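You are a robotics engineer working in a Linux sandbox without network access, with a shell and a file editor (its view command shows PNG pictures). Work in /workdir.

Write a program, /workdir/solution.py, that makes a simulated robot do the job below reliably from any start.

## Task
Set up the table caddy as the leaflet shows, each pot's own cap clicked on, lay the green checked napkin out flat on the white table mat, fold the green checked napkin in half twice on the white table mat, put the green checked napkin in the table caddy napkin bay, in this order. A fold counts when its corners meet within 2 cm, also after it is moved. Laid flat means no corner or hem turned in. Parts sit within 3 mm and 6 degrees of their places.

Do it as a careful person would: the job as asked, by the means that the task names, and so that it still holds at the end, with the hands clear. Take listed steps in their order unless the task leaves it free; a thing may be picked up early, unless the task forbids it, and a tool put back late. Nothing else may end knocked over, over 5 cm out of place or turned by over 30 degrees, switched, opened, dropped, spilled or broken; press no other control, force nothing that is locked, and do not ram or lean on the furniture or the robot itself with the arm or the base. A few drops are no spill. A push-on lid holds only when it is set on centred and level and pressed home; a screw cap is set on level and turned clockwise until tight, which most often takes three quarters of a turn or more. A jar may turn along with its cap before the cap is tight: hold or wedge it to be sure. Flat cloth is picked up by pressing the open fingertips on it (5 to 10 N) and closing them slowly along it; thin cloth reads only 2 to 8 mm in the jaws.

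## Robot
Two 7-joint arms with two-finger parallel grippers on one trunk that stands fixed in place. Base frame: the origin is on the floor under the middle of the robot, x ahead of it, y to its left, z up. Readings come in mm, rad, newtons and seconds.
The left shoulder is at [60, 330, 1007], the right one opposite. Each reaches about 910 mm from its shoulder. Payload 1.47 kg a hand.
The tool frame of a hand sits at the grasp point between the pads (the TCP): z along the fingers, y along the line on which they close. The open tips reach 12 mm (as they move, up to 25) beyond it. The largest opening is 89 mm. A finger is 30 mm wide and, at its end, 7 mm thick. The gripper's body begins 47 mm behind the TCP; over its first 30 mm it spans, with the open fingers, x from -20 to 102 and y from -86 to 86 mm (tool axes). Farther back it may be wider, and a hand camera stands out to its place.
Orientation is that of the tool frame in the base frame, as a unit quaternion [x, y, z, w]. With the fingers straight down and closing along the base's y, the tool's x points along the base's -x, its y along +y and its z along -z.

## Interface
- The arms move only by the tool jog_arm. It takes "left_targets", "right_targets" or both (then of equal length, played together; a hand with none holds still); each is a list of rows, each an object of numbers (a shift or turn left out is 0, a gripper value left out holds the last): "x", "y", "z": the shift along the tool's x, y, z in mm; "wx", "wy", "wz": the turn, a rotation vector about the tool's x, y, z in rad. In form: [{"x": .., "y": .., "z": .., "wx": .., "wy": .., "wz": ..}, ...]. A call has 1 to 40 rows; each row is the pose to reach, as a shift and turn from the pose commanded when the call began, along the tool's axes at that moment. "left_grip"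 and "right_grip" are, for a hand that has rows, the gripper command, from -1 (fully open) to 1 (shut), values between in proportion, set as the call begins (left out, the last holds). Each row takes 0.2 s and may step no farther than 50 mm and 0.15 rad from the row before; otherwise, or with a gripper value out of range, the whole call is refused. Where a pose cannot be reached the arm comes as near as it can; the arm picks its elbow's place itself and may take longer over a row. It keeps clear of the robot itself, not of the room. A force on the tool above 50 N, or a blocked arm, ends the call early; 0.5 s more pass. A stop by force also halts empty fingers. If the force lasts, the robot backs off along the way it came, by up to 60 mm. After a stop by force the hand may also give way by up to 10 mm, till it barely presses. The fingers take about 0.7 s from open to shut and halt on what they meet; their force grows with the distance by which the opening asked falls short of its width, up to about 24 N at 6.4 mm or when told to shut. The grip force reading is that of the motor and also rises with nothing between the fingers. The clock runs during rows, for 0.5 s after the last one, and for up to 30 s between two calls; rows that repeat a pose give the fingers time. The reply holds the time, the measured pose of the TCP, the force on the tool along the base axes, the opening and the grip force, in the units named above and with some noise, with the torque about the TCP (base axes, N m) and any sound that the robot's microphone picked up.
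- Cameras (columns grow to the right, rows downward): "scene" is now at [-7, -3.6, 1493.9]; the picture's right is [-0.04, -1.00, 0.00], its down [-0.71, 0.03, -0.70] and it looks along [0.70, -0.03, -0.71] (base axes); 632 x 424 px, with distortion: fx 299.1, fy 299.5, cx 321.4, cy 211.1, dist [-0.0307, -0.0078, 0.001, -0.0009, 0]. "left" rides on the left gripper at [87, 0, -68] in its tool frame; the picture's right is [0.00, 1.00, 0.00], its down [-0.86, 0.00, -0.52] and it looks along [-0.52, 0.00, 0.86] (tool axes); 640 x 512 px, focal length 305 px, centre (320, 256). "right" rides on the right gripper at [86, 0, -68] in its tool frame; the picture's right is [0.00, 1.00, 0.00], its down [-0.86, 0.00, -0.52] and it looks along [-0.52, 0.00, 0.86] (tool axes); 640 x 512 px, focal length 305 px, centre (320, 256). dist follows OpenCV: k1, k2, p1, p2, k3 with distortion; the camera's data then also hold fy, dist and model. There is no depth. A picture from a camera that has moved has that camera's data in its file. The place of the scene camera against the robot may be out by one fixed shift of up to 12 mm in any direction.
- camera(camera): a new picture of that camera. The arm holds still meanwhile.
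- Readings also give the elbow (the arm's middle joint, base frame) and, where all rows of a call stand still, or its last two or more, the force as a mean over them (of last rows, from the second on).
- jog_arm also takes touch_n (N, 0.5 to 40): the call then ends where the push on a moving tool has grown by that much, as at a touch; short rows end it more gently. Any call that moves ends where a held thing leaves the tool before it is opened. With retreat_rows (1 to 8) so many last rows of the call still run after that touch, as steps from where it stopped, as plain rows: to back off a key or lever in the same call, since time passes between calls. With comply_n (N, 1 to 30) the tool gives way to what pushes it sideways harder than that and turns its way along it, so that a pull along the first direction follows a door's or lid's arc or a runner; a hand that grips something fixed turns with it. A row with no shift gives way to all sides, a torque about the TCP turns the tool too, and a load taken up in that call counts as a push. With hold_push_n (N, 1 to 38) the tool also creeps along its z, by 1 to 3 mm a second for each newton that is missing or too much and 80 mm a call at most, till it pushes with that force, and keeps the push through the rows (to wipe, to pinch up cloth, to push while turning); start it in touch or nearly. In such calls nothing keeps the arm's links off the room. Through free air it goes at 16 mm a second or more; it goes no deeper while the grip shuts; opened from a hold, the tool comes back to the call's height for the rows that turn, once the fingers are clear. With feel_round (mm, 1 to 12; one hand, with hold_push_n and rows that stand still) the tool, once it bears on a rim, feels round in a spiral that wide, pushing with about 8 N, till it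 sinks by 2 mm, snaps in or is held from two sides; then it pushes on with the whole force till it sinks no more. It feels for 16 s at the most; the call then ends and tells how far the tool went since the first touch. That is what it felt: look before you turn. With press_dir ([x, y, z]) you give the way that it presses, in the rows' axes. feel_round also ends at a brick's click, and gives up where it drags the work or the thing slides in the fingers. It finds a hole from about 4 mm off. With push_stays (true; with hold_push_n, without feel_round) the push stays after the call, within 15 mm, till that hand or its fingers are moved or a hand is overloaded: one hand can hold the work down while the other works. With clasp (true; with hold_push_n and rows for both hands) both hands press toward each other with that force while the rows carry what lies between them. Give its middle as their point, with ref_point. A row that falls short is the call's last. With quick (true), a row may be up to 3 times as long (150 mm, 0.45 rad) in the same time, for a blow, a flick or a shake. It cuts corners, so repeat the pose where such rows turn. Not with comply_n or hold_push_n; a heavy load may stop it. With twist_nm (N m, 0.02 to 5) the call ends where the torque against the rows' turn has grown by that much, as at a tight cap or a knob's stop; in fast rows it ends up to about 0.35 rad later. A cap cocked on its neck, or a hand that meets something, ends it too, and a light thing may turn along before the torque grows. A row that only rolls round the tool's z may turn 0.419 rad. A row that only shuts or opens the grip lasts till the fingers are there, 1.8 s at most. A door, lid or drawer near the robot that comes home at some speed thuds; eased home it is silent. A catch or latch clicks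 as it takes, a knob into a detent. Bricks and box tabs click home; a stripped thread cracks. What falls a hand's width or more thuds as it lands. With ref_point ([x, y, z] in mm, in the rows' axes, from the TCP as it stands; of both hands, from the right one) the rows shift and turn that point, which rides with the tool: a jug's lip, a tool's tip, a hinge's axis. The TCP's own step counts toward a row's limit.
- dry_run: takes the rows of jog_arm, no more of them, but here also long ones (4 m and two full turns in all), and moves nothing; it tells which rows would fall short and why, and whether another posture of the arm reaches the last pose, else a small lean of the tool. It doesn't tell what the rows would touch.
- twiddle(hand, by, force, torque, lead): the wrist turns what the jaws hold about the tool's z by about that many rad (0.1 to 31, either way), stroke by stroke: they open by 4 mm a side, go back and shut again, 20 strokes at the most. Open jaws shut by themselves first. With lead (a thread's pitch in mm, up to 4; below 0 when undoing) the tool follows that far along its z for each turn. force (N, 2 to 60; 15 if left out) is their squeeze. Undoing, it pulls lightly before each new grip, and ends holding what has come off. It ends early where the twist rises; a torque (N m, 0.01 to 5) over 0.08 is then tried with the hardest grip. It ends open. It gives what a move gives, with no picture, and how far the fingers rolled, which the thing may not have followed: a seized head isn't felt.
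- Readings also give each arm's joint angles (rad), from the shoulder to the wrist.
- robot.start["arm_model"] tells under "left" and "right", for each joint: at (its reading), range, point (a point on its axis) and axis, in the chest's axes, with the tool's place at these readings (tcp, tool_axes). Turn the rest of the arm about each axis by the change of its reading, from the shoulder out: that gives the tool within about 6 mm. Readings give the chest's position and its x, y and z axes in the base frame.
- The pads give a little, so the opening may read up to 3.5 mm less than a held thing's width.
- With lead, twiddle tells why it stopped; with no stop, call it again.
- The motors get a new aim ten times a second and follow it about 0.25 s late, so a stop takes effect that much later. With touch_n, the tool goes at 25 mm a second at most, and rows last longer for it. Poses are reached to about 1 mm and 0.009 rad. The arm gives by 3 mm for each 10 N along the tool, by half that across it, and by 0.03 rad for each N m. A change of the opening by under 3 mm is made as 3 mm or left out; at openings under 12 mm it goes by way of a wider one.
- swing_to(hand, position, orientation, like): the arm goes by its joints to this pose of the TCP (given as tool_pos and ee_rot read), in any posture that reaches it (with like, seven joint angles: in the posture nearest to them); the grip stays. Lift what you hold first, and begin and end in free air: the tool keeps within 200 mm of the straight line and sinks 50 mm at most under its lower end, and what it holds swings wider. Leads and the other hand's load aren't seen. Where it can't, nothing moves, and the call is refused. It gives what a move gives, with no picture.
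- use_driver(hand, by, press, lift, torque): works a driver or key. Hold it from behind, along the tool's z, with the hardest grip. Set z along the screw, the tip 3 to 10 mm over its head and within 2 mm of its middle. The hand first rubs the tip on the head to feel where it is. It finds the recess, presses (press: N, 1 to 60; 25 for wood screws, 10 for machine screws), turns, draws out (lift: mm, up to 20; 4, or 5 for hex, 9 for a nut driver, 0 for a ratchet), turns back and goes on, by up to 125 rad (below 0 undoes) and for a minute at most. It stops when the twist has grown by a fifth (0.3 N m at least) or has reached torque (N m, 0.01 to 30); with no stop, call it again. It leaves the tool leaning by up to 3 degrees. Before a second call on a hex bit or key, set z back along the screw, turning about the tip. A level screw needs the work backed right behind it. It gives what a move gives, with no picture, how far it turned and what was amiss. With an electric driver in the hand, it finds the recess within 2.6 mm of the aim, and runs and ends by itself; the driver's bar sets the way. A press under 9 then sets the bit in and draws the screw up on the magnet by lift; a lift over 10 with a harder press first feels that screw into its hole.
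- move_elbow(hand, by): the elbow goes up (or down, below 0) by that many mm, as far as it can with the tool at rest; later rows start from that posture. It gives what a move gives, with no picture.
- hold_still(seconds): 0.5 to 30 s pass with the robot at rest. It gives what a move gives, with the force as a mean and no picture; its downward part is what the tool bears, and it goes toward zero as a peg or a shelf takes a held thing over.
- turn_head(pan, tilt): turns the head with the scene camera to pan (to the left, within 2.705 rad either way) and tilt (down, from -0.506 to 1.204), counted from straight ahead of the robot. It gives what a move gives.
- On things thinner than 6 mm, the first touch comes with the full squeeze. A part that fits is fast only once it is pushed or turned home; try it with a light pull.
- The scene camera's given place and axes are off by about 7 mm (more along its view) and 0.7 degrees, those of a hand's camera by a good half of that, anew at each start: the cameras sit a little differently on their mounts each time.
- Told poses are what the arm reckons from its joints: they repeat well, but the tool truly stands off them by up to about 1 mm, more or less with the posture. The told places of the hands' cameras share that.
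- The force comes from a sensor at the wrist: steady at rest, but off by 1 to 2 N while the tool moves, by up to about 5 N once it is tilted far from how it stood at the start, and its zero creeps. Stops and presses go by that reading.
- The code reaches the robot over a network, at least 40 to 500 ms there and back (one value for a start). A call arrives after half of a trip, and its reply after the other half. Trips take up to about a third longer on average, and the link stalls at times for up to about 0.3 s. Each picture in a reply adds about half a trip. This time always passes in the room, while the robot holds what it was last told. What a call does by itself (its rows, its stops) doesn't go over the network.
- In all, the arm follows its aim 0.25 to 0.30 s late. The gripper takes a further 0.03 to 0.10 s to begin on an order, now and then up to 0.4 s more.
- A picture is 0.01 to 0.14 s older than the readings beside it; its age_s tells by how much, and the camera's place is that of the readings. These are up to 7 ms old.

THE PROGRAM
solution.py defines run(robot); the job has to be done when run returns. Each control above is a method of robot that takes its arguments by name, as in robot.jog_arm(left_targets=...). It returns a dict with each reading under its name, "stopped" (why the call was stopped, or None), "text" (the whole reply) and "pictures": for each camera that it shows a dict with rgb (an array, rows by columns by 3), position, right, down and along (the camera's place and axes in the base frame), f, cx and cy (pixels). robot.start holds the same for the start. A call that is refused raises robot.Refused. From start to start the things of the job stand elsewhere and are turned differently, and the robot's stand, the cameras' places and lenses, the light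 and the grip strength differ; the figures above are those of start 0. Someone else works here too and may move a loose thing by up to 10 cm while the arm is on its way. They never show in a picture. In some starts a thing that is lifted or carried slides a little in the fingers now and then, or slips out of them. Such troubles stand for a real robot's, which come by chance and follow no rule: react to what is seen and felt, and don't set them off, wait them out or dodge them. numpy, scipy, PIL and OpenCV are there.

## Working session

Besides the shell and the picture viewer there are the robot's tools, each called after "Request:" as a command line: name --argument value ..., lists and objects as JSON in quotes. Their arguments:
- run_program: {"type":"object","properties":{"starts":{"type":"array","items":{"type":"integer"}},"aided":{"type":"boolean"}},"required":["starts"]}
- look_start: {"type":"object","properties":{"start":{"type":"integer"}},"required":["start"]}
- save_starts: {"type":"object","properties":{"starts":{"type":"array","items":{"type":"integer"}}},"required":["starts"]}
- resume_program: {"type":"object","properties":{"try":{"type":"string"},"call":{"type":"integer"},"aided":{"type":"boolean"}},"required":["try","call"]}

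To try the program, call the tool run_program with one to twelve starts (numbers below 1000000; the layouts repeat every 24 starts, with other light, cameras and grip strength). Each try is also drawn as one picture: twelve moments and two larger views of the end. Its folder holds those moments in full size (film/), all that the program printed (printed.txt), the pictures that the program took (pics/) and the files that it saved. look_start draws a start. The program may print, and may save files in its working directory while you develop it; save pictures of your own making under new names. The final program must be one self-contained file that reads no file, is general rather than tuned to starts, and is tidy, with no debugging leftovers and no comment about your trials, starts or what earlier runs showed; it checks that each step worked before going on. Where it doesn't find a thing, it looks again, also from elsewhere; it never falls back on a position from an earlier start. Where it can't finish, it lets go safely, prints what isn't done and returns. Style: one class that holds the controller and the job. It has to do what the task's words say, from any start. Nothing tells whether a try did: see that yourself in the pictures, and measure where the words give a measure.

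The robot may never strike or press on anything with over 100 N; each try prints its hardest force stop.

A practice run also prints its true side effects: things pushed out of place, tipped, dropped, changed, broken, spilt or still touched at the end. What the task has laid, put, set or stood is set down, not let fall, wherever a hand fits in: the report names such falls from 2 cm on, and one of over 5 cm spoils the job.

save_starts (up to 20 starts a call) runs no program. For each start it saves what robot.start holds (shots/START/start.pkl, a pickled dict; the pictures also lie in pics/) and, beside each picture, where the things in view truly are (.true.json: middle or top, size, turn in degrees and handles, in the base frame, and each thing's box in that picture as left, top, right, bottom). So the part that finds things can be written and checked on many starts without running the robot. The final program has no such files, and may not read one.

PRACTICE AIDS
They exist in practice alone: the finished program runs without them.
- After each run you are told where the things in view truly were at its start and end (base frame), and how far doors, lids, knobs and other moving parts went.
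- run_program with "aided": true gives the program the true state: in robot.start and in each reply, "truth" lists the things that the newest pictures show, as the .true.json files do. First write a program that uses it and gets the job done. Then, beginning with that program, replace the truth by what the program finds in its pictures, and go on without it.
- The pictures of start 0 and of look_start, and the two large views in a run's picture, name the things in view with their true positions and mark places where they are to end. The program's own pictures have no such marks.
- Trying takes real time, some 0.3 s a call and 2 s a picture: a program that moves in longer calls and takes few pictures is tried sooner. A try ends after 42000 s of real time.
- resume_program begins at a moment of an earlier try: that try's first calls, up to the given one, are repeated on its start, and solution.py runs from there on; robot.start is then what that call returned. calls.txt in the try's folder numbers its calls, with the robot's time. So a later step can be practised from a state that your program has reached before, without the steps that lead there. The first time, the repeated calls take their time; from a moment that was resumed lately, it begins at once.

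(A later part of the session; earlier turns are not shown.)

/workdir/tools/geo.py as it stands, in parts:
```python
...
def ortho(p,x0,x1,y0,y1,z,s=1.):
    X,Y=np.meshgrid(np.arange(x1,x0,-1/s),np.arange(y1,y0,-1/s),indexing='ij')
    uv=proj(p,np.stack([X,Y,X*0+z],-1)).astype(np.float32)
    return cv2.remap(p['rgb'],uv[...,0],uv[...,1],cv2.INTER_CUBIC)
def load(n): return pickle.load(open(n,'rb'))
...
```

```bash
cd /workdir
cat > dev/base.py <<'E'
import numpy as np, cv2, pickle, time
from scipy.spatial.transform import Rotation as Rot
from scipy.optimize import least_squares
np.set_printoptions(precision=1, suppress=True, linewidth=160)
DOWN = Rot.from_matrix([[1, 0, 0], [0, -1, 0], [0, 0, -1]])
def ori(yaw=0., pitch=0., spin=0.):
    """yaw about base z; pitch>0 tips the fingers forward; spin about the fingers (ccw from above)"""
    return Rot.from_euler('ZYZ', [yaw, -pitch, spin], degrees=True) * DOWN
SH = {'left': np.array([60, 330, 1007.]), 'right': np.array([60, -330, 1007.])}
def az(h, p): return np.degrees(np.arctan2(p[1] - SH[h][1], p[0] - SH[h][0]))

class Base:
    def __init__(s, robot):
        s.r = robot
        s.last = robot.start
        s.n = 0
        s.cmd = {h: s.pose(h) for h in ('left', 'right')}
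    def pose(s, h):
        return np.array(s.last[h + '_tool_pos'], float), Rot.from_quat(s.last[h + '_ee_rot'])
    def call(s, name, **k):
        t = time.time()
        r = getattr(s.r, name)(**k)
        s.last = {**s.last, **r}
        s.reply = r
        s.dt = time.time() - t
        for l in r['text'].split('\n'):
            if l.split(':')[0] not in r or l.startswith(('sound', 'heard')): 
                if l != 'taken': print('   !', l)
        return r
    def show(s, tag, *hs):
        L = s.last
        for h in hs:
            print(f"{tag} t={L['time']} ({s.dt:.0f}s) {h[0]} p={L[h+'_tool_pos']} F={L[h+'_force']} w={L[h+'_grip_width']} gf={L[h+'_grip_force']} q={np.round(L[h+'_joint angles'],2).tolist()} el={L[h+'_elbow']}")
    def rows(s, h, pts, n=None, step=40., astep=0.12):
        p0, R0 = s.cmd[h]
        out = []
        p, R = p0, R0
        for q, Q in pts:
            q = np.array(q, float); Q = R if Q is None else Q
            d = (R.inv() * Q).as_rotvec()
            m = n or max(1, int(np.ceil(max(np.linalg.norm(q - p) / step, np.linalg.norm(d) / astep))))
            for i in range(1, m + 1):
                out.append((p + (q - p) * i / m, R * Rot.from_rotvec(d * i / m)))
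            p, R = q, Q
        return out
    def enc(s, h, poses):
        p0, R0 = s.cmd[h]
        rows = []
        for p, R in poses:
            d = R0.inv().apply(p - p0); w = (R0.inv() * R).as_rotvec()
            rows.append(dict(zip(('x', 'y', 'z', 'wx', 'wy', 'wz'), map(float, (*d, *w)))))
        return rows
    def play(s, plan, grip={}, **k):
        n = max(len(v) for v in plan.values())
        plan = {h: v + [v[-1]] * (n - len(v)) for h, v in plan.items()}
        for i in range(0, n, 40):
            a = {}
            for h, v in plan.items():
                a[h + '_targets'] = s.enc(h, v[i:i + 40])
                if h in grip: a[h + '_grip'] = grip[h]
            r = s.call('jog_arm', **a, **k)
            for h, v in plan.items():
                s.cmd[h] = v[i:i + 40][-1]
                if r['stopped'] or 'hold_push_n' in k or 'touch_n' in k or np.linalg.norm(s.pose(h)[0] - s.cmd[h][0]) > 8:
                    s.cmd[h] = s.pose(h)
            if r['stopped']: break
        return r
    def move(s, h, p, R=None, grip=None, step=40., astep=0.12, **k):
        return s.play({h: s.rows(h, [(p, R)], step=step, astep=astep)}, {} if grip is None else {h: grip}, **k)
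    def both(s, L, R, step=40., astep=0.12, grip={}, **k):
        n = max(len(s.rows('left', [L], step=step, astep=astep)), len(s.rows('right', [R], step=step, astep=astep)))
        return s.play({'left': s.rows('left', [L], n), 'right': s.rows('right', [R], n)}, grip, **k)
    def stay(s, h, n=1, grip=None, **k):
        return s.play({h: [s.cmd[h]] * n}, {} if grip is None else {h: grip}, **k)
    def swing(s, h, p, R, q7=0.):
        a = np.radians(az(h, p)) * (-1 if h == 'left' else 1)
        r = s.call('swing_to', hand=h, position=list(map(float, p)), orientation=R.as_quat().tolist(), like=[a, 0.4, 0, 1.4, 0, 1.0, q7])
        s.cmd[h] = s.pose(h)
        return r
    def look(s, cam, name=None):
        r = s.call('camera', camera=cam)
        pic = r['pictures'][cam]
        s.n += 1
        pickle.dump({'pic': pic, 'truth': r.get('truth'), 'read': {k:v for k,v in s.last.items() if k not in ('pictures','truth','text')}}, open(f'p{s.n:02d}_{name or cam}.pkl', 'wb'))
        for t in r.get('truth') or []:
            if t['name'] == 'green checked napkin': print('   napkin', t['own_corners'], t['lies_open'], t['top_z'])
        return pic
    def truth(s, name):
        for t in s.last.get('truth') or []:
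            if t['name'] == name: return t
E
cat > dev/e2.py <<'E'
def run(robot):
    b = Base(robot)
    b.swing('left', (520, 230, 1020), ori(-10, 0)); b.show('swing', 'left')
    b.swing('right', (520, -300, 1020), ori(0, 0)); b.show('swing', 'right')
    b.move('left', (690, 340, 900), ori(0, 25)); b.show('over', 'left')
    b.look('left')
    b.move('left', (770, 330, 830), ori(0, 30)); b.show('over', 'left')
    b.look('left')
    b.move('left', (620, 370, 830), ori(0, 20)); b.show('over', 'left')
    b.look('left')
    b.move('left', (700, 340, 850), ori(0, 5), grip=-0.2); b.show('over', 'left')
    b.move('left', (700, 340, 740), touch_n=4); b.show('touch', 'left')
    b.stay('left', 5, grip=1); b.show('shut', 'left')
    b.move('left', (650, 250, 950), ori(-8, 20)); b.show('lift', 'left')
    b.look('scene')
    b.move('left', (680, 100, 1150), ori(-20, 60)); b.show('lift', 'left')
    b.look('scene')
    b.move('right', (560, -120, 950), ori(45, 80)); b.show('view', 'right')
    b.look('right')
    b.look('left')
E
cat dev/base.py dev/e2.py > solution.py
cat > tools/sheet.py <<'E'
import sys,glob,pickle,cv2,numpy as np
# sheet.py run [cols] [scale] [first last]
d=glob.glob(f'/workdir/runs/{int(sys.argv[1]):03d}_*')[0]
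cols=int(sys.argv[2]) if len(sys.argv)>2 else 3
sc=float(sys.argv[3]) if len(sys.argv)>3 else 1
fs=sorted(glob.glob(d+'/p[0-9]*.pkl'))
if len(sys.argv)>4: fs=[fs[int(i)-1] for i in sys.argv[4:]]
ims=[]
for f in fs:
    im=pickle.load(open(f,'rb'))['pic']['rgb'][:,:,::-1]
    c=np.zeros((512,640,3),np.uint8); c[:im.shape[0],:im.shape[1]]=im
    c=cv2.resize(c,None,fx=sc,fy=sc,interpolation=cv2.INTER_CUBIC if sc>1 else cv2.INTER_AREA)
    cv2.putText(c,f.split('/')[-1][:-4],(4,16),0,0.55,(0,255,255),1); ims.append(c)
while len(ims)%cols: ims.append(ims[0]*0)
cv2.imwrite('/workdir/view/a.png',np.vstack([np.hstack(ims[i:i+cols]) for i in range(0,len(ims),cols)]))
E
```

```text
(no output)
```

Request:
run_program --starts '[0]' --aided true

```text
start 0: the program ran to its end; ended at 37 s after 18 calls; force stops 0; side effects: green napkin is still touched; picture: runs/005_start0/film.png
truly, at the start (base frame, mm): wooden table caddy middle [688.0, -230.0, 756.0], turned -96.0 degrees; salt cellar middle [579.0, -414.0, 778.0], turned 173.0 degrees; pepper pot middle [648.0, -422.0, 778.0], turned 173.0 degrees; toothpick pot middle [718.0, -430.0, 778.0], turned 173.0 degrees; white pot cap middle [640.0, -492.0, 755.0], turned 173.0 degrees; red pot cap middle [709.0, -500.0, 755.0], turned 173.0 degrees; green pot cap middle [570.0, -484.0, 755.0], turned 173.0 degrees; green checked napkin middle [688.0, 350.0, 759.0], its own corners [[692.0, 364.0, 741.0], [604.0, 409.0, 741.0], [657.0, 300.0, 741.0], [834.0, 322.0, 741.0]], 25% lying open; white table mat top [735.0, 79.0, 740.0], turned -90.0 degrees; table caddy napkin bay top [721.0, -233.0, 746.0], turned -96.0 degrees
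truly, at the end (base frame, mm): wooden table caddy middle [688.0, -230.0, 756.0], turned -96.0 degrees; salt cellar middle [579.0, -414.0, 778.0], turned 173.0 degrees; pepper pot middle [648.0, -422.0, 778.0], turned 173.0 degrees; toothpick pot middle [718.0, -430.0, 778.0], turned 173.0 degrees; red pot cap middle [709.0, -500.0, 755.0], turned 173.0 degrees; green checked napkin middle [703.0, 92.0, 1056.0], its own corners [[738.0, 107.0, 950.0], [652.0, 70.0, 937.0], [718.0, 95.0, 994.0], [768.0, 71.0, 986.0]], 12% lying open; white table mat top [735.0, 79.0, 740.0], turned -90.0 degrees; table caddy napkin bay top [721.0, -233.0, 746.0], turned -96.0 degrees; little grey board middle [644.0, -457.0, 744.0], turned -97.0 degrees
swing t=3.7 (12s) l p=[520.0, 230.2, 1020.4] F=[0.1, 0.1, 0.1] w=88.8 gf=0.0 q=[0.43, -0.03, -0.21, 1.92, -0.01, 1.25, 0.04] el=[104.0, 322.0, 1300.9]
swing t=7.4 (9s) r p=[519.9, -299.5, 1019.7] F=[-0.5, 0.1, 0.1] w=88.8 gf=0.1 q=[0.18, -0.06, -0.11, 1.96, -0.01, 1.24, 0.07] el=[95.1, -329.1, 1303.2]
over t=9.7 (5s) l p=[690.7, 339.5, 899.2] F=[0.9, 0.8, -0.9] w=88.8 gf=0.1 q=[0.22, 0.37, -0.25, 1.95, 0.22, 0.41, -0.17] el=[212.0, 309.0, 1261.9]
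   napkin [[692.0, 364.0, 741.0], [604.0, 409.0, 741.0], [657.0, 300.0, 741.0], [834.0, 322.0, 741.0]] 0.25 806.0
over t=11.8 (4s) l p=[770.4, 329.2, 828.7] F=[0.6, 0.7, -1.0] w=88.8 gf=0.1 q=[0.14, 0.7, -0.15, 1.67, 0.29, 0.26, -0.21] el=[287.9, 305.1, 1195.9]
   napkin [[692.0, 364.0, 741.0], [604.0, 409.0, 741.0], [657.0, 300.0, 741.0], [834.0, 322.0, 741.0]] 0.25 806.0
over t=14.8 (5s) l p=[620.9, 369.2, 829.1] F=[0.5, 0.6, -0.9] w=88.8 gf=0.1 q=[0.11, 0.33, -0.17, 2.18, 0.27, 0.29, -0.29] el=[205.0, 322.9, 1266.9]
   napkin [[692.0, 364.0, 741.0], [604.0, 409.0, 741.0], [657.0, 300.0, 741.0], [834.0, 322.0, 741.0]] 0.25 806.0
over t=17.8 (6s) l p=[700.9, 339.6, 849.4] F=[0.2, 0.3, -0.2] w=52.8 gf=0.1 q=[0.15, 0.64, -0.21, 1.52, 0.16, 0.91, -0.11] el=[276.0, 309.1, 1211.0]
touch t=22.5 (25s) l p=[700.2, 339.4, 766.4] F=[0.5, 0.2, 1.6] w=52.8 gf=0.3 q=[0.16, 0.78, -0.21, 1.56, 0.22, 0.74, -0.15] el=[300.2, 303.1, 1180.0]
shut t=25.9 (40s) l p=[700.4, 339.0, 768.2] F=[1.1, 0.3, 3.0] w=2.9 gf=23.7 q=[0.16, 0.77, -0.21, 1.56, 0.22, 0.74, -0.15] el=[299.9, 303.1, 1181.1]
lift t=28.0 (26s) l p=[649.8, 250.2, 949.6] F=[0.3, 0.6, -1.2] w=2.9 gf=23.8 q=[0.34, 0.21, -0.22, 1.96, 0.08, 0.63, -0.06] el=[169.0, 303.0, 1283.0]
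   napkin [[653.0, 278.0, 748.0], [565.0, 236.0, 755.0], [631.0, 255.0, 781.0], [706.0, 250.0, 760.0]] 0.12 937.0
lift t=31.6 (40s) l p=[680.7, 101.2, 1150.3] F=[2.1, 1.6, -2.4] w=2.9 gf=24.0 q=[0.46, 0.06, -0.11, 1.99, -0.0, 0.05, 0.01] el=[124.9, 304.0, 1296.1]
   napkin [[739.0, 103.0, 949.0], [649.0, 66.0, 939.0], [717.0, 92.0, 994.0], [768.0, 68.0, 986.0]] 0.12 1159.0
view t=36.0 (49s) r p=[560.1, -120.7, 950.3] F=[-0.2, 0.2, -0.3] w=88.8 gf=0.1 q=[0.98, 0.05, -0.77, 2.5, 2.41, 0.93, -2.72] el=[119.0, -308.0, 1298.2]
   napkin [[738.0, 107.0, 950.0], [652.0, 70.0, 937.0], [718.0, 95.0, 994.0], [768.0, 71.0, 986.0]] 0.12 1159.0
   napkin [[738.0, 107.0, 950.0], [652.0, 70.0, 937.0], [718.0, 95.0, 994.0], [768.0, 71.0, 986.0]] 0.12 1159.0
```

```bash
cd /workdir; python3 tools/sheet.py 5 3
```

```text
(no output)
```

View /workdir/view/a.png

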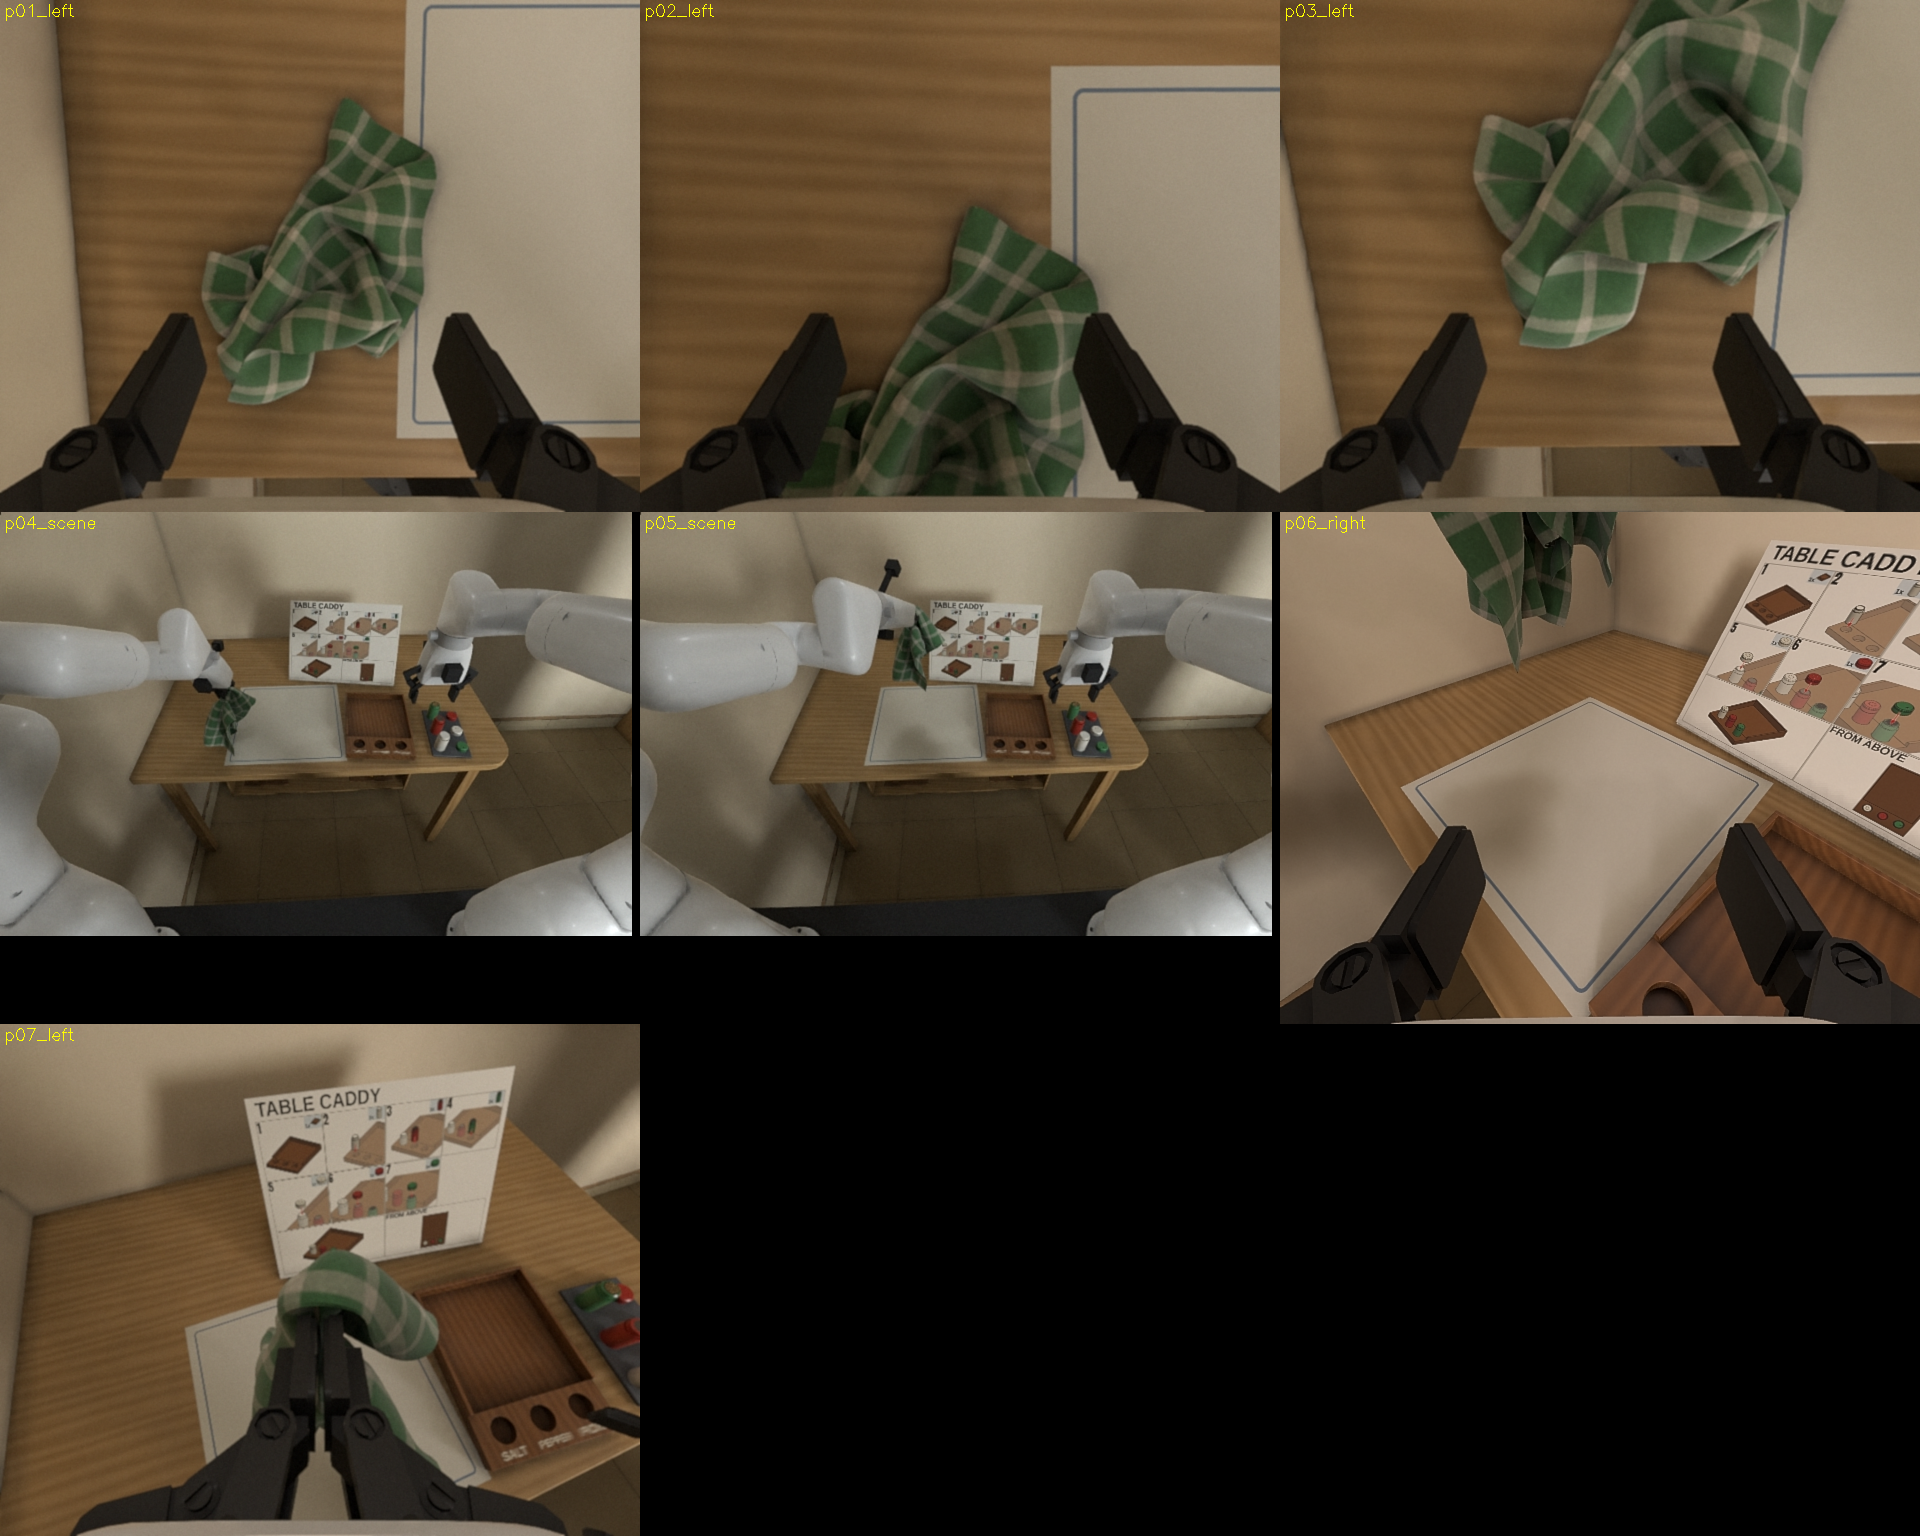

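```bash
cd /workdir; cat >> dev/base.py <<'E'
    def pinch(s, h, p, R, w=40, push=7):
        p = np.array(p, float); z = R.apply([0, 0, 1])
        tip = 24
        s.move(h, p - z * tip + [0, 0, 35], R, grip=1 - 2 * w / 89)
        s.move(h, p - z * tip + [0, 0, -10], touch_n=4); s.show('touch', h)
        s.stay(h, 4, hold_push_n=push, press_dir=R.inv().apply([0, 0, -1]).tolist()); s.show('press', h)
        s.stay(h, 5, grip=1, hold_push_n=push, press_dir=R.inv().apply([0, 0, -1]).tolist()); s.show('shut', h)
E
cat > dev/e3.py <<'E'
def run(robot):
    b = Base(robot)
    A = robot.start['left_tool_pos'][0] < 400
    b.swing('left', (520, 230, 1020), ori(-10, 0))
    b.swing('right', (520, -300, 1020), ori(0, 0))
    if A:
        b.move('left', (790, 320, 850), ori(0, 25))
        b.pinch('left', (812, 316, 740), ori(0, 25))
    else:
        b.move('left', (620, 400, 850), ori(0, 0))
        b.pinch('left', (626, 398, 740), ori(0, 0, -25))
    b.look('left')
    p = b.cmd['left'][0]
    b.move('left', p + [-30, -30, 150])
    b.play({'left': b.rows('left', [((600, 180, 1200), ori(-15, 10))]), 'right': b.rows('right', [((450, -100, 950), ori(55, 60))])})
    b.show('up', 'left', 'right')
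    b.stay('left', 4)
    b.look('scene'); b.look('right')
    for sp in (60, 120):
        b.move('left', (600, 180, 1200), ori(-15, 10, -sp), astep=0.14); b.show('up', 'left')
        b.look('scene'); b.look('right')
E
cat dev/base.py dev/e3.py > solution.py
```

```text
(no output)
```

Request:
run_program --starts '[0,1]' --aided true

```text
start 0: the program ran to its end; ended at 34 s after 19 calls; force stops 0; side effects: green napkin is still touched; picture: runs/006_start0/film.png
truly, at the start (base frame, mm): wooden table caddy middle [688.0, -230.0, 756.0], turned -96.0 degrees; salt cellar middle [579.0, -414.0, 778.0], turned 173.0 degrees; pepper pot middle [648.0, -422.0, 778.0], turned 173.0 degrees; toothpick pot middle [718.0, -430.0, 778.0], turned 173.0 degrees; white pot cap middle [640.0, -492.0, 755.0], turned 173.0 degrees; red pot cap middle [709.0, -500.0, 755.0], turned 173.0 degrees; green pot cap middle [570.0, -484.0, 755.0], turned 173.0 degrees; green checked napkin middle [688.0, 350.0, 759.0], its own corners [[692.0, 364.0, 741.0], [604.0, 409.0, 741.0], [657.0, 300.0, 741.0], [834.0, 322.0, 741.0]], 25% lying open; white table mat top [735.0, 79.0, 740.0], turned -90.0 degrees; table caddy napkin bay top [721.0, -233.0, 746.0], turned -96.0 degrees
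truly, at the end (base frame, mm): wooden table caddy middle [688.0, -230.0, 756.0], turned -96.0 degrees; pepper pot middle [648.0, -422.0, 778.0], turned 173.0 degrees; toothpick pot middle [718.0, -430.0, 778.0], turned 173.0 degrees; red pot cap middle [709.0, -500.0, 755.0], turned 173.0 degrees; green checked napkin middle [618.0, 199.0, 994.0], its own corners [[647.0, 201.0, 917.0], [615.0, 248.0, 786.0], [620.0, 206.0, 904.0], [596.0, 166.0, 1156.0]], 14% lying open; white table mat top [735.0, 79.0, 740.0], turned -90.0 degrees; table caddy napkin bay top [721.0, -233.0, 746.0], turned -96.0 degrees
touch t=14.2 (13s) l p=[802.0, 314.8, 769.2] F=[0.7, 0.6, -0.2] w=40.1 gf=0.0 q=[0.14, 0.94, -0.15, 1.38, 0.24, 0.39, -0.12] el=[325.8, 299.8, 1137.0]
press t=15.8 (17s) l p=[803.7, 313.2, 768.3] F=[-0.4, -0.2, 6.2] w=40.3 gf=0.8 q=[0.14, 0.95, -0.14, 1.38, 0.24, 0.39, -0.13] el=[327.2, 301.0, 1136.2]
shut t=18.9 (50s) l p=[804.2, 313.0, 769.3] F=[-0.9, 0.0, 7.2] w=2.4 gf=23.6 q=[0.14, 0.95, -0.14, 1.38, 0.24, 0.38, -0.13] el=[327.2, 301.0, 1136.2]
   napkin [[692.0, 364.0, 741.0], [604.0, 409.0, 741.0], [653.0, 304.0, 741.0], [831.0, 312.0, 741.0]] 0.24 804.0
up t=24.6 (72s) l p=[602.9, 179.7, 1193.7] F=[0.2, 0.2, -0.6] w=2.4 gf=23.6 q=[0.39, 0.28, -0.16, 1.08, 0.04, 1.63, -0.01] el=[183.9, 287.7, 1274.2]
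up t=24.6 (72s) r p=[450.0, -100.0, 949.4] F=[0.0, 0.2, 0.1] w=88.8 gf=0.1 q=[1.79, -0.96, -1.2, 2.8, 0.83, -0.43, -1.62] el=[158.2, -543.9, 1189.0]
   napkin [[593.0, 206.0, 914.0], [542.0, 224.0, 785.0], [577.0, 179.0, 900.0], [621.0, 174.0, 1159.0]] 0.15 1191.0
   napkin [[594.0, 207.0, 914.0], [542.0, 218.0, 784.0], [575.0, 182.0, 901.0], [621.0, 174.0, 1159.0]] 0.15 1191.0
up t=29.7 (47s) l p=[602.6, 179.4, 1193.7] F=[0.1, 0.3, -0.6] w=2.4 gf=23.3 q=[0.3, 0.27, -0.04, 1.08, 0.02, 1.62, -1.04] el=[185.0, 293.9, 1275.0]
   napkin [[632.0, 210.0, 915.0], [591.0, 252.0, 784.0], [604.0, 214.0, 902.0], [611.0, 163.0, 1158.0]] 0.15 1192.0
   napkin [[632.0, 217.0, 916.0], [583.0, 250.0, 784.0], [604.0, 218.0, 902.0], [611.0, 163.0, 1158.0]] 0.14 1192.0
up t=33.1 (47s) l p=[602.5, 179.9, 1193.4] F=[0.3, 0.1, -0.6] w=1.9 gf=24.1 q=[0.22, 0.28, 0.07, 1.08, -0.02, 1.63, -2.07] el=[187.1, 298.1, 1273.9]
   napkin [[648.0, 197.0, 917.0], [621.0, 246.0, 786.0], [622.0, 207.0, 905.0], [596.0, 166.0, 1156.0]] 0.14 1195.0
   napkin [[648.0, 199.0, 917.0], [614.0, 248.0, 786.0], [621.0, 205.0, 904.0], [596.0, 166.0, 1156.0]] 0.15 1195.0

start 1: the program ran to its end; ended at 33 s after 19 calls; force stops 0; side effects: green napkin is still touched; picture: runs/006_start1/film.png
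truly, at the start (base frame, mm): wooden table caddy middle [696.0, -240.0, 756.0], turned -78.0 degrees; salt cellar middle [605.0, -418.0, 778.0], turned 180.0 degrees; pepper pot middle [675.0, -418.0, 778.0], turned 180.0 degrees; toothpick pot middle [745.0, -418.0, 778.0], turned 180.0 degrees; white pot cap middle [675.0, -488.0, 755.0], turned 180.0 degrees; red pot cap middle [745.0, -488.0, 755.0], turned 180.0 degrees; green pot cap middle [605.0, -488.0, 755.0], turned 180.0 degrees; green checked napkin middle [688.0, 350.0, 759.0], its own corners [[692.0, 364.0, 741.0], [604.0, 409.0, 741.0], [657.0, 300.0, 741.0], [834.0, 322.0, 741.0]], 25% lying open; white table mat top [735.0, 79.0, 740.0], turned -90.0 degrees; table caddy napkin bay top [728.0, -233.0, 746.0], turned -78.0 degrees
truly, at the end (base frame, mm): wooden table caddy middle [696.0, -240.0, 756.0], turned -78.0 degrees; pepper pot middle [675.0, -418.0, 778.0], turned 180.0 degrees; toothpick pot middle [745.0, -418.0, 778.0], turned 180.0 degrees; white pot cap middle [675.0, -488.0, 755.0], turned 180.0 degrees; red pot cap middle [745.0, -488.0, 755.0], turned 180.0 degrees; green checked napkin middle [573.0, 153.0, 1124.0], its own corners [[591.0, 140.0, 1122.0], [646.0, 190.0, 1099.0], [608.0, 192.0, 1030.0], [591.0, 109.0, 985.0]], 11% lying open; white table mat top [735.0, 79.0, 740.0], turned -90.0 degrees; table caddy napkin bay top [728.0, -233.0, 746.0], turned -78.0 degrees
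touch t=14.9 (26s) l p=[627.5, 397.5, 768.9] F=[-0.2, 0.0, 1.3] w=40.1 gf=0.5 q=[0.04, 0.61, -0.18, 1.81, 0.16, 0.74, -0.66] el=[269.9, 329.9, 1217.9]
press t=16.4 (19s) l p=[628.5, 397.7, 767.8] F=[-1.3, 0.0, 6.4] w=40.5 gf=1.4 q=[0.04, 0.61, -0.18, 1.8, 0.16, 0.74, -0.66] el=[270.9, 331.2, 1216.9]
shut t=18.9 (67s) l p=[628.7, 397.0, 771.0] F=[-0.7, -0.4, 7.1] w=8.5 gf=24.6 q=[0.04, 0.61, -0.18, 1.81, 0.16, 0.74, -0.67] el=[270.1, 329.9, 1218.1]
   napkin [[695.0, 374.0, 741.0], [609.0, 418.0, 740.0], [656.0, 300.0, 741.0], [834.0, 322.0, 741.0]] 0.25 794.0
up t=24.6 (107s) l p=[599.7, 178.4, 1194.2] F=[0.2, 0.1, -0.8] w=3.7 gf=11.0 q=[0.33, 0.26, -0.07, 1.11, 0.02, 1.61, 0.0] el=[179.1, 293.1, 1277.1]
up t=24.6 (107s) r p=[451.0, -100.1, 951.1] F=[0.1, -0.9, 1.1] w=88.7 gf=0.1 q=[1.8, -1.0, -1.19, 2.79, 0.9, -0.44, -1.7] el=[162.1, -547.9, 1182.9]
   napkin [[641.0, 171.0, 1134.0], [590.0, 204.0, 1102.0], [595.0, 159.0, 1037.0], [677.0, 193.0, 1005.0]] 0.12 1215.0
   napkin [[641.0, 171.0, 1134.0], [590.0, 204.0, 1102.0], [595.0, 159.0, 1037.0], [676.0, 193.0, 1006.0]] 0.12 1215.0
up t=29.0 (59s) l p=[599.7, 178.9, 1194.1] F=[0.3, 0.0, -0.8] w=3.7 gf=10.6 q=[0.25, 0.26, 0.04, 1.11, -0.02, 1.61, -1.03] el=[180.1, 297.9, 1276.9]
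   napkin [[628.0, 147.0, 1131.0], [623.0, 211.0, 1106.0], [592.0, 185.0, 1032.0], [658.0, 126.0, 997.0]] 0.12 1211.0
   napkin [[628.0, 147.0, 1131.0], [623.0, 212.0, 1106.0], [590.0, 185.0, 1032.0], [658.0, 123.0, 996.0]] 0.12 1211.0
up t=32.0 (62s) l p=[599.8, 178.2, 1194.4] F=[0.3, 0.2, -0.5] w=3.7 gf=10.5 q=[0.17, 0.26, 0.14, 1.1, -0.05, 1.61, -2.05] el=[181.9, 300.9, 1276.9]
   napkin [[591.0, 140.0, 1122.0], [648.0, 186.0, 1099.0], [607.0, 193.0, 1030.0], [591.0, 110.0, 985.0]] 0.11 1207.0
   napkin [[591.0, 140.0, 1122.0], [647.0, 189.0, 1099.0], [609.0, 192.0, 1030.0], [585.0, 104.0, 984.0]] 0.11 1207.0
```

```bash
ls /workdir/runs
```

```text
002_start1
004_start0
005_start0
006_start0
006_start1
```

```bash
cd /workdir; ls -l --time-style=full-iso runs/006_start0/*.pkl runs/006_start1/*.pkl runs/006_start*/printed.txt | awk '{print $7,$9}'; sed -i "s|d=glob.glob(f'/workdir/runs/{int(sys.argv\[1\]):03d}_\*')\[0\]|a=sys.argv[1].split('_'); d=glob.glob(f'/workdir/runs/{int(a[0]):03d}_'+('start'+a[1] if len(a)>1 else '*'))[0]|" tools/sheet.py; python3 tools/sheet.py 6_0 3 1 1 2 3 4 5 7; cp view/a.png view/b.png; python3 tools/sheet.py 6_1 3 1 1 2 3
```

```text
13:39:46.222936448 runs/006_start0/p01_left.pkl
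13:42:26.413811606 runs/006_start0/p02_scene.pkl
13:42:37.249277876 runs/006_start0/p03_right.pkl
13:43:31.719245436 runs/006_start0/p04_scene.pkl
13:43:41.203067860 runs/006_start0/p05_right.pkl
13:44:33.767186136 runs/006_start0/p06_scene.pkl
13:44:42.919879732 runs/006_start0/p07_right.pkl
13:44:42.919879732 runs/006_start0/printed.txt
13:40:22.028649848 runs/006_start1/p01_left.pkl
13:43:41.487365792 runs/006_start1/p02_scene.pkl
13:43:50.647273084 runs/006_start1/p03_right.pkl
13:44:55.430662171 runs/006_start1/p04_scene.pkl
13:45:03.474804294 runs/006_start1/p05_right.pkl
13:46:11.019036276 runs/006_start1/p06_scene.pkl
13:46:18.931546395 runs/006_start1/p07_right.pkl
13:46:18.931546395 runs/006_start1/printed.txt
```

View /workdir/view/b.png

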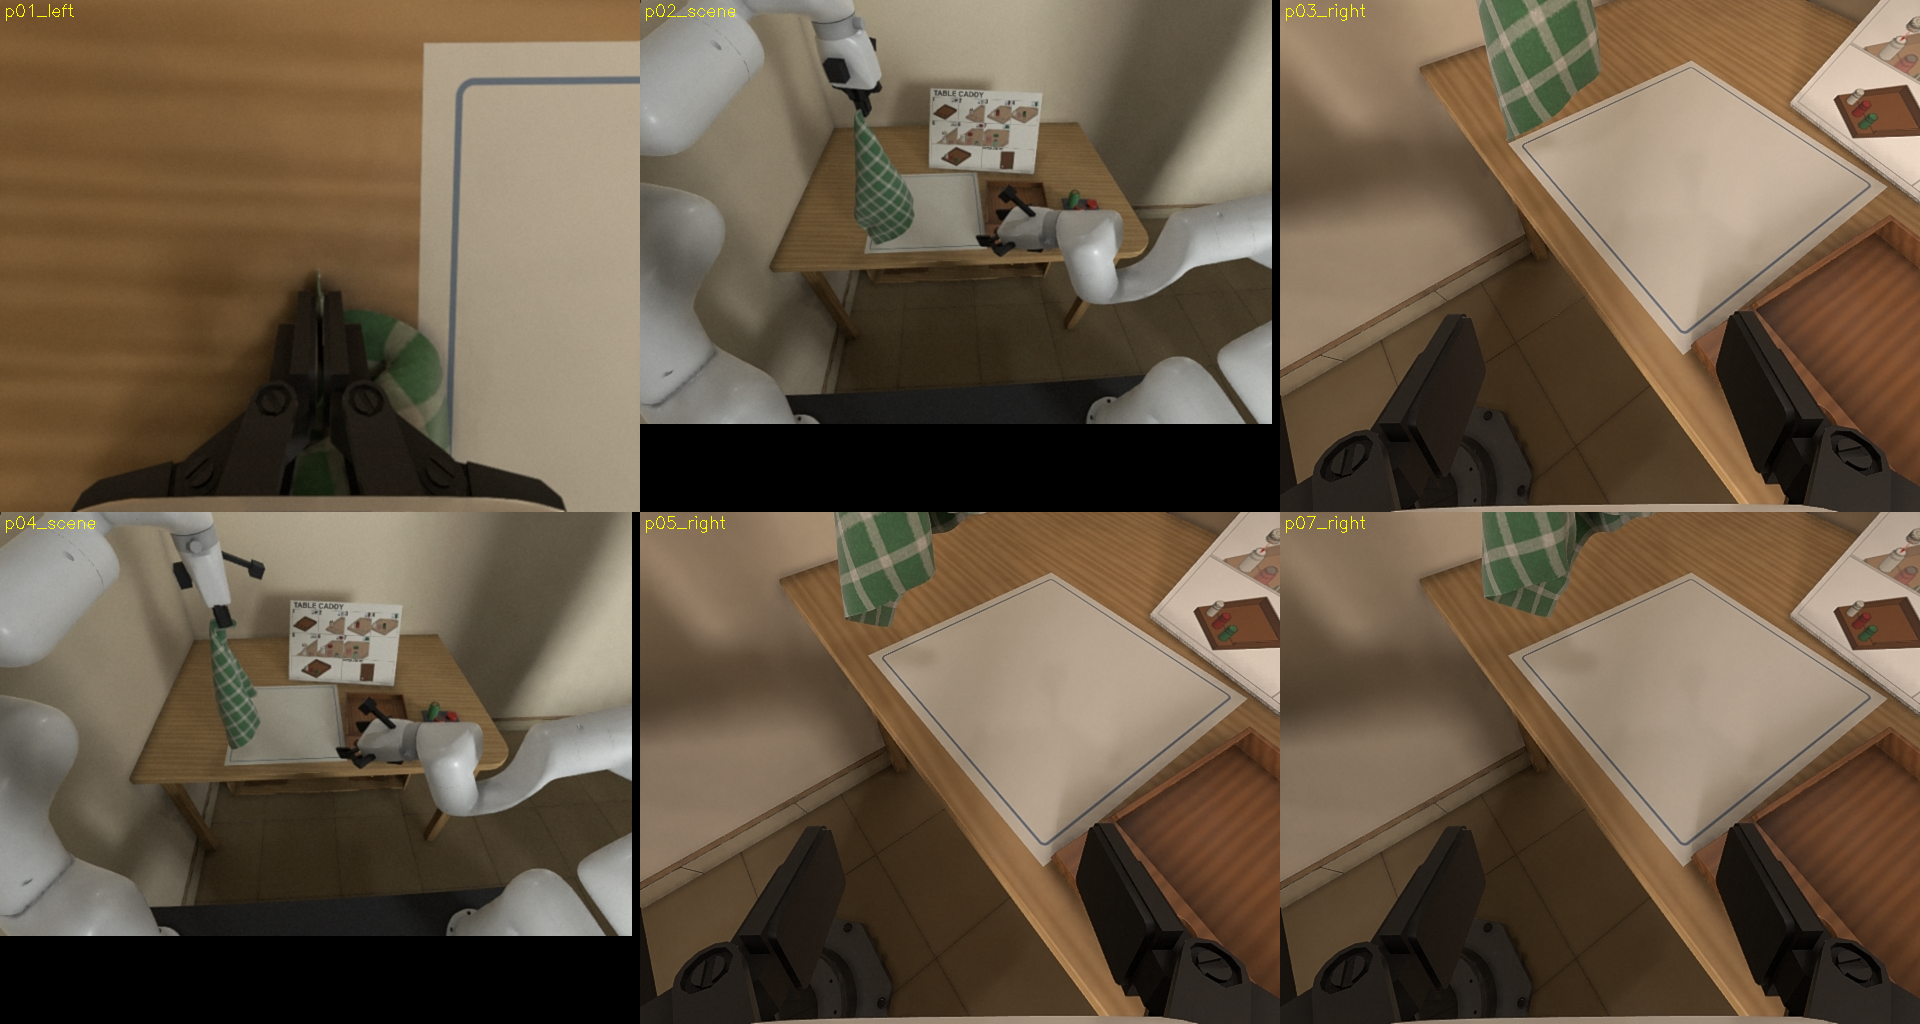

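View /workdir/view/a.png

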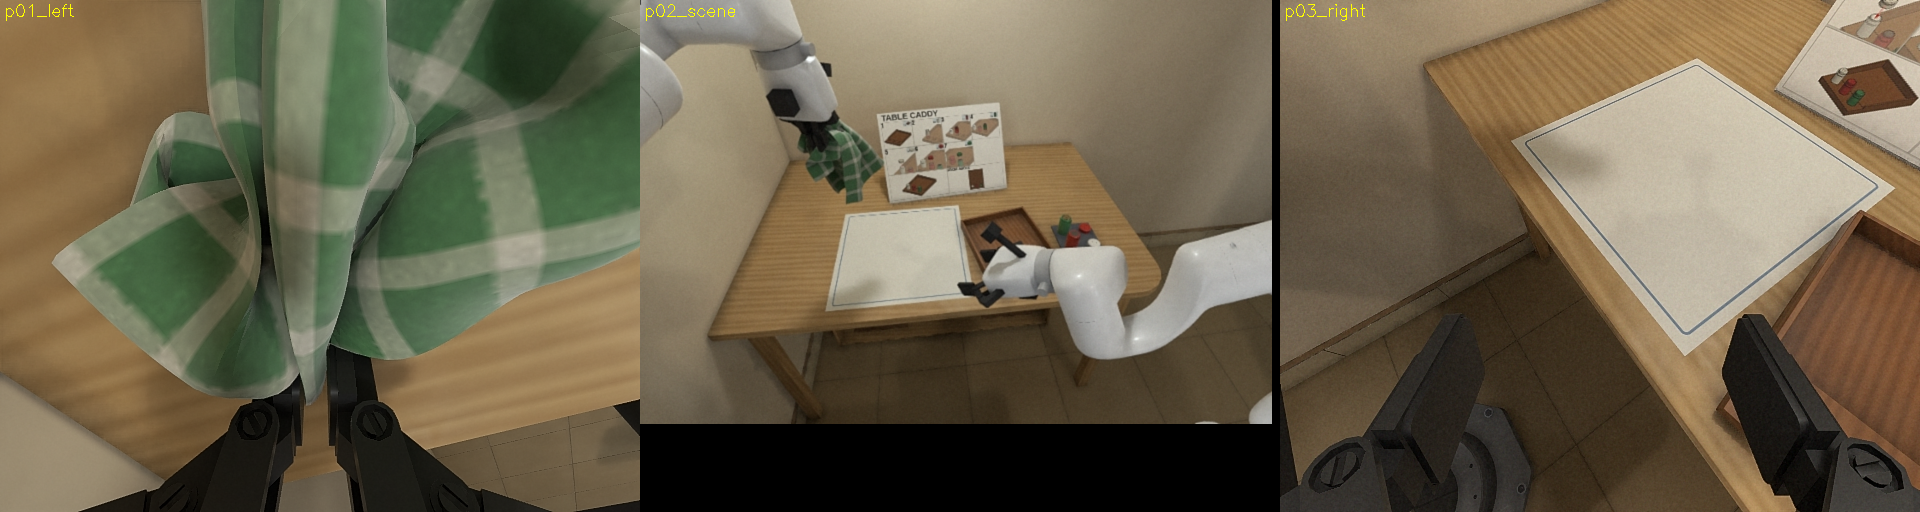

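```bash
cd /workdir
python3 - <<'E'
import pickle
d={i:pickle.load(open(f'/workdir/shots/{i}/start.pkl','rb'))['head pan, tilt'] for i in range(24)}
open('/workdir/dev/which.py','w').write(f"""HEADS = {d}
def which(robot):
    h = robot.start['head pan, tilt']
    return min(HEADS, key=lambda i: abs(HEADS[i][0] - h[0]) + abs(HEADS[i][1] - h[1]))
""")
E
sed -n '/^def ray/,/^def load(/p' tools/geo.py | sed '$d' > dev/vis.py
cat >> dev/vis.py <<'E'
X0, X1, Y0, Y1 = 480, 980, -160, 540
def px2xy(uv): uv = np.asarray(uv, float); return np.stack([X1 - uv[..., 1], Y1 - uv[..., 0]], -1)
def cloth_contour(pic):
    o = ortho(pic, X0, X1, Y0, Y1, 743).astype(np.float32)
    g = ((o[..., 1] - o[..., 0]) / (o.sum(2) + 20) > 0.03).astype(np.uint8)
    g = cv2.morphologyEx(g, cv2.MORPH_OPEN, np.ones((3, 3)))
    g = cv2.morphologyEx(g, cv2.MORPH_CLOSE, cv2.getStructuringElement(cv2.MORPH_ELLIPSE, (25, 25)))
    c = max(cv2.findContours(g, cv2.RETR_EXTERNAL, cv2.CHAIN_APPROX_NONE)[0], key=cv2.contourArea)
    return px2xy(c[:, 0])
def walk(c, p, d, sgn):
    i = np.argmin(np.linalg.norm(c - p[:2], axis=1)); j = i
    for _ in range(len(c)):
        j = (j + sgn) % len(c)
        if np.linalg.norm(c[j] - c[i]) >= d: break
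    return c[j]
def unit(v): return v / np.linalg.norm(v)
def facing(h, p, d, pitch):
    """tool leaning away from the shoulder, tool x as near as may be along +-d (2D)"""
    a = az(h, p); b = np.degrees(np.arctan2(d[1], d[0]))
    sp = (b - a + 90) % 180 - 90
    return ori(a + sp, pitch)
def need(h, p):
    r = np.linalg.norm(np.array(p[:2]) - SH[h][:2])
    return float(np.clip((r - 690) / 3.2, 0, 45))
E
cat > dev/e4.py <<'E'
def run(robot):
    b = Base(robot); k = which(robot) % 6
    N = 'green checked napkin'
    b.swing('left', (740, 320, 900), ori(0, 25))
    b.swing('right', (520, -300, 1020), ori(0, 0))
    b.pinch('left', (814, 316, 740), ori(0, 25))
    sp = (60, 0, -90)[k % 3]
    p = b.cmd['left'][0]
    Rt = ori(-25, 35, sp + 25); Re = ori(sp, 10)
    path = [(p + [-30, -30, 150], None), ((660, -10, 1170), Rt), ((660, 20, 1110), Rt), ((660, 370, 790), Re)]
    b.play({'left': b.rows('left', path, step=45, astep=0.14)}); b.show('laid', 'left')
    b.move('right', (640, 40, 960), ori(35, 28), step=48); b.show('view', 'right')
    pic = b.look('right')
    c = cloth_contour(pic)
    C = np.array(b.truth(N)['own_corners'][1])
    sides = [walk(c, C, 85, s) for s in (1, -1)]
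    sides.sort(key=lambda q: q[0])
    e = sides[k // 3]; o = sides[1 - k // 3]
    t = unit(e - C[:2]); n = np.array([-t[1], t[0]]); n *= np.sign(n @ (o - C[:2]))
    P = e + 10 * n
    print('C', C, 'P', P, 'n', n)
    R = facing('right', P, n, need('right', P))
    b.pinch('right', (*P, 740), R)
    pl, pr = b.cmd['left'][0], b.cmd['right'][0]
    u = unit(np.array([-0.25, -1, 0]))
    def pair(m, d): return np.array(m) - u * d / 2, np.array(m) + u * d / 2
    Rl, Rr = ori(0, 25, sp), ori(30, 30)
    l, r = pair((640, 170, 1040), 290)
    b.both((l, Rl), (r, Rr), step=45, astep=0.14); b.show('up', 'left', 'right')
    b.look('scene')
    l, r = pair((580, 170, 990), 300)
    l2, r2 = pair((770, 150, 790), 300)
    b.play({'left': b.rows('left', [(l, Rl)], 2) + [(l + (l2 - l) * i / 8, Rl) for i in range(1, 9)], 'right': b.rows('right', [(r, Rr)], 2) + [(r + (r2 - r) * i / 8, Rr) for i in range(1, 9)]})
    b.show('laid', 'left', 'right')
    b.move('right', r2 - [0, 0, 12], grip=0)
    b.move('right', r2 + [-10, -10, 80]); 
    b.move('right', (620, 100, 960), ori(35, 28), grip=-1, step=48)
    b.look('right'); b.look('scene')
E
cat dev/base.py dev/which.py dev/vis.py dev/e4.py > solution.py
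```

```text
(no output)
```

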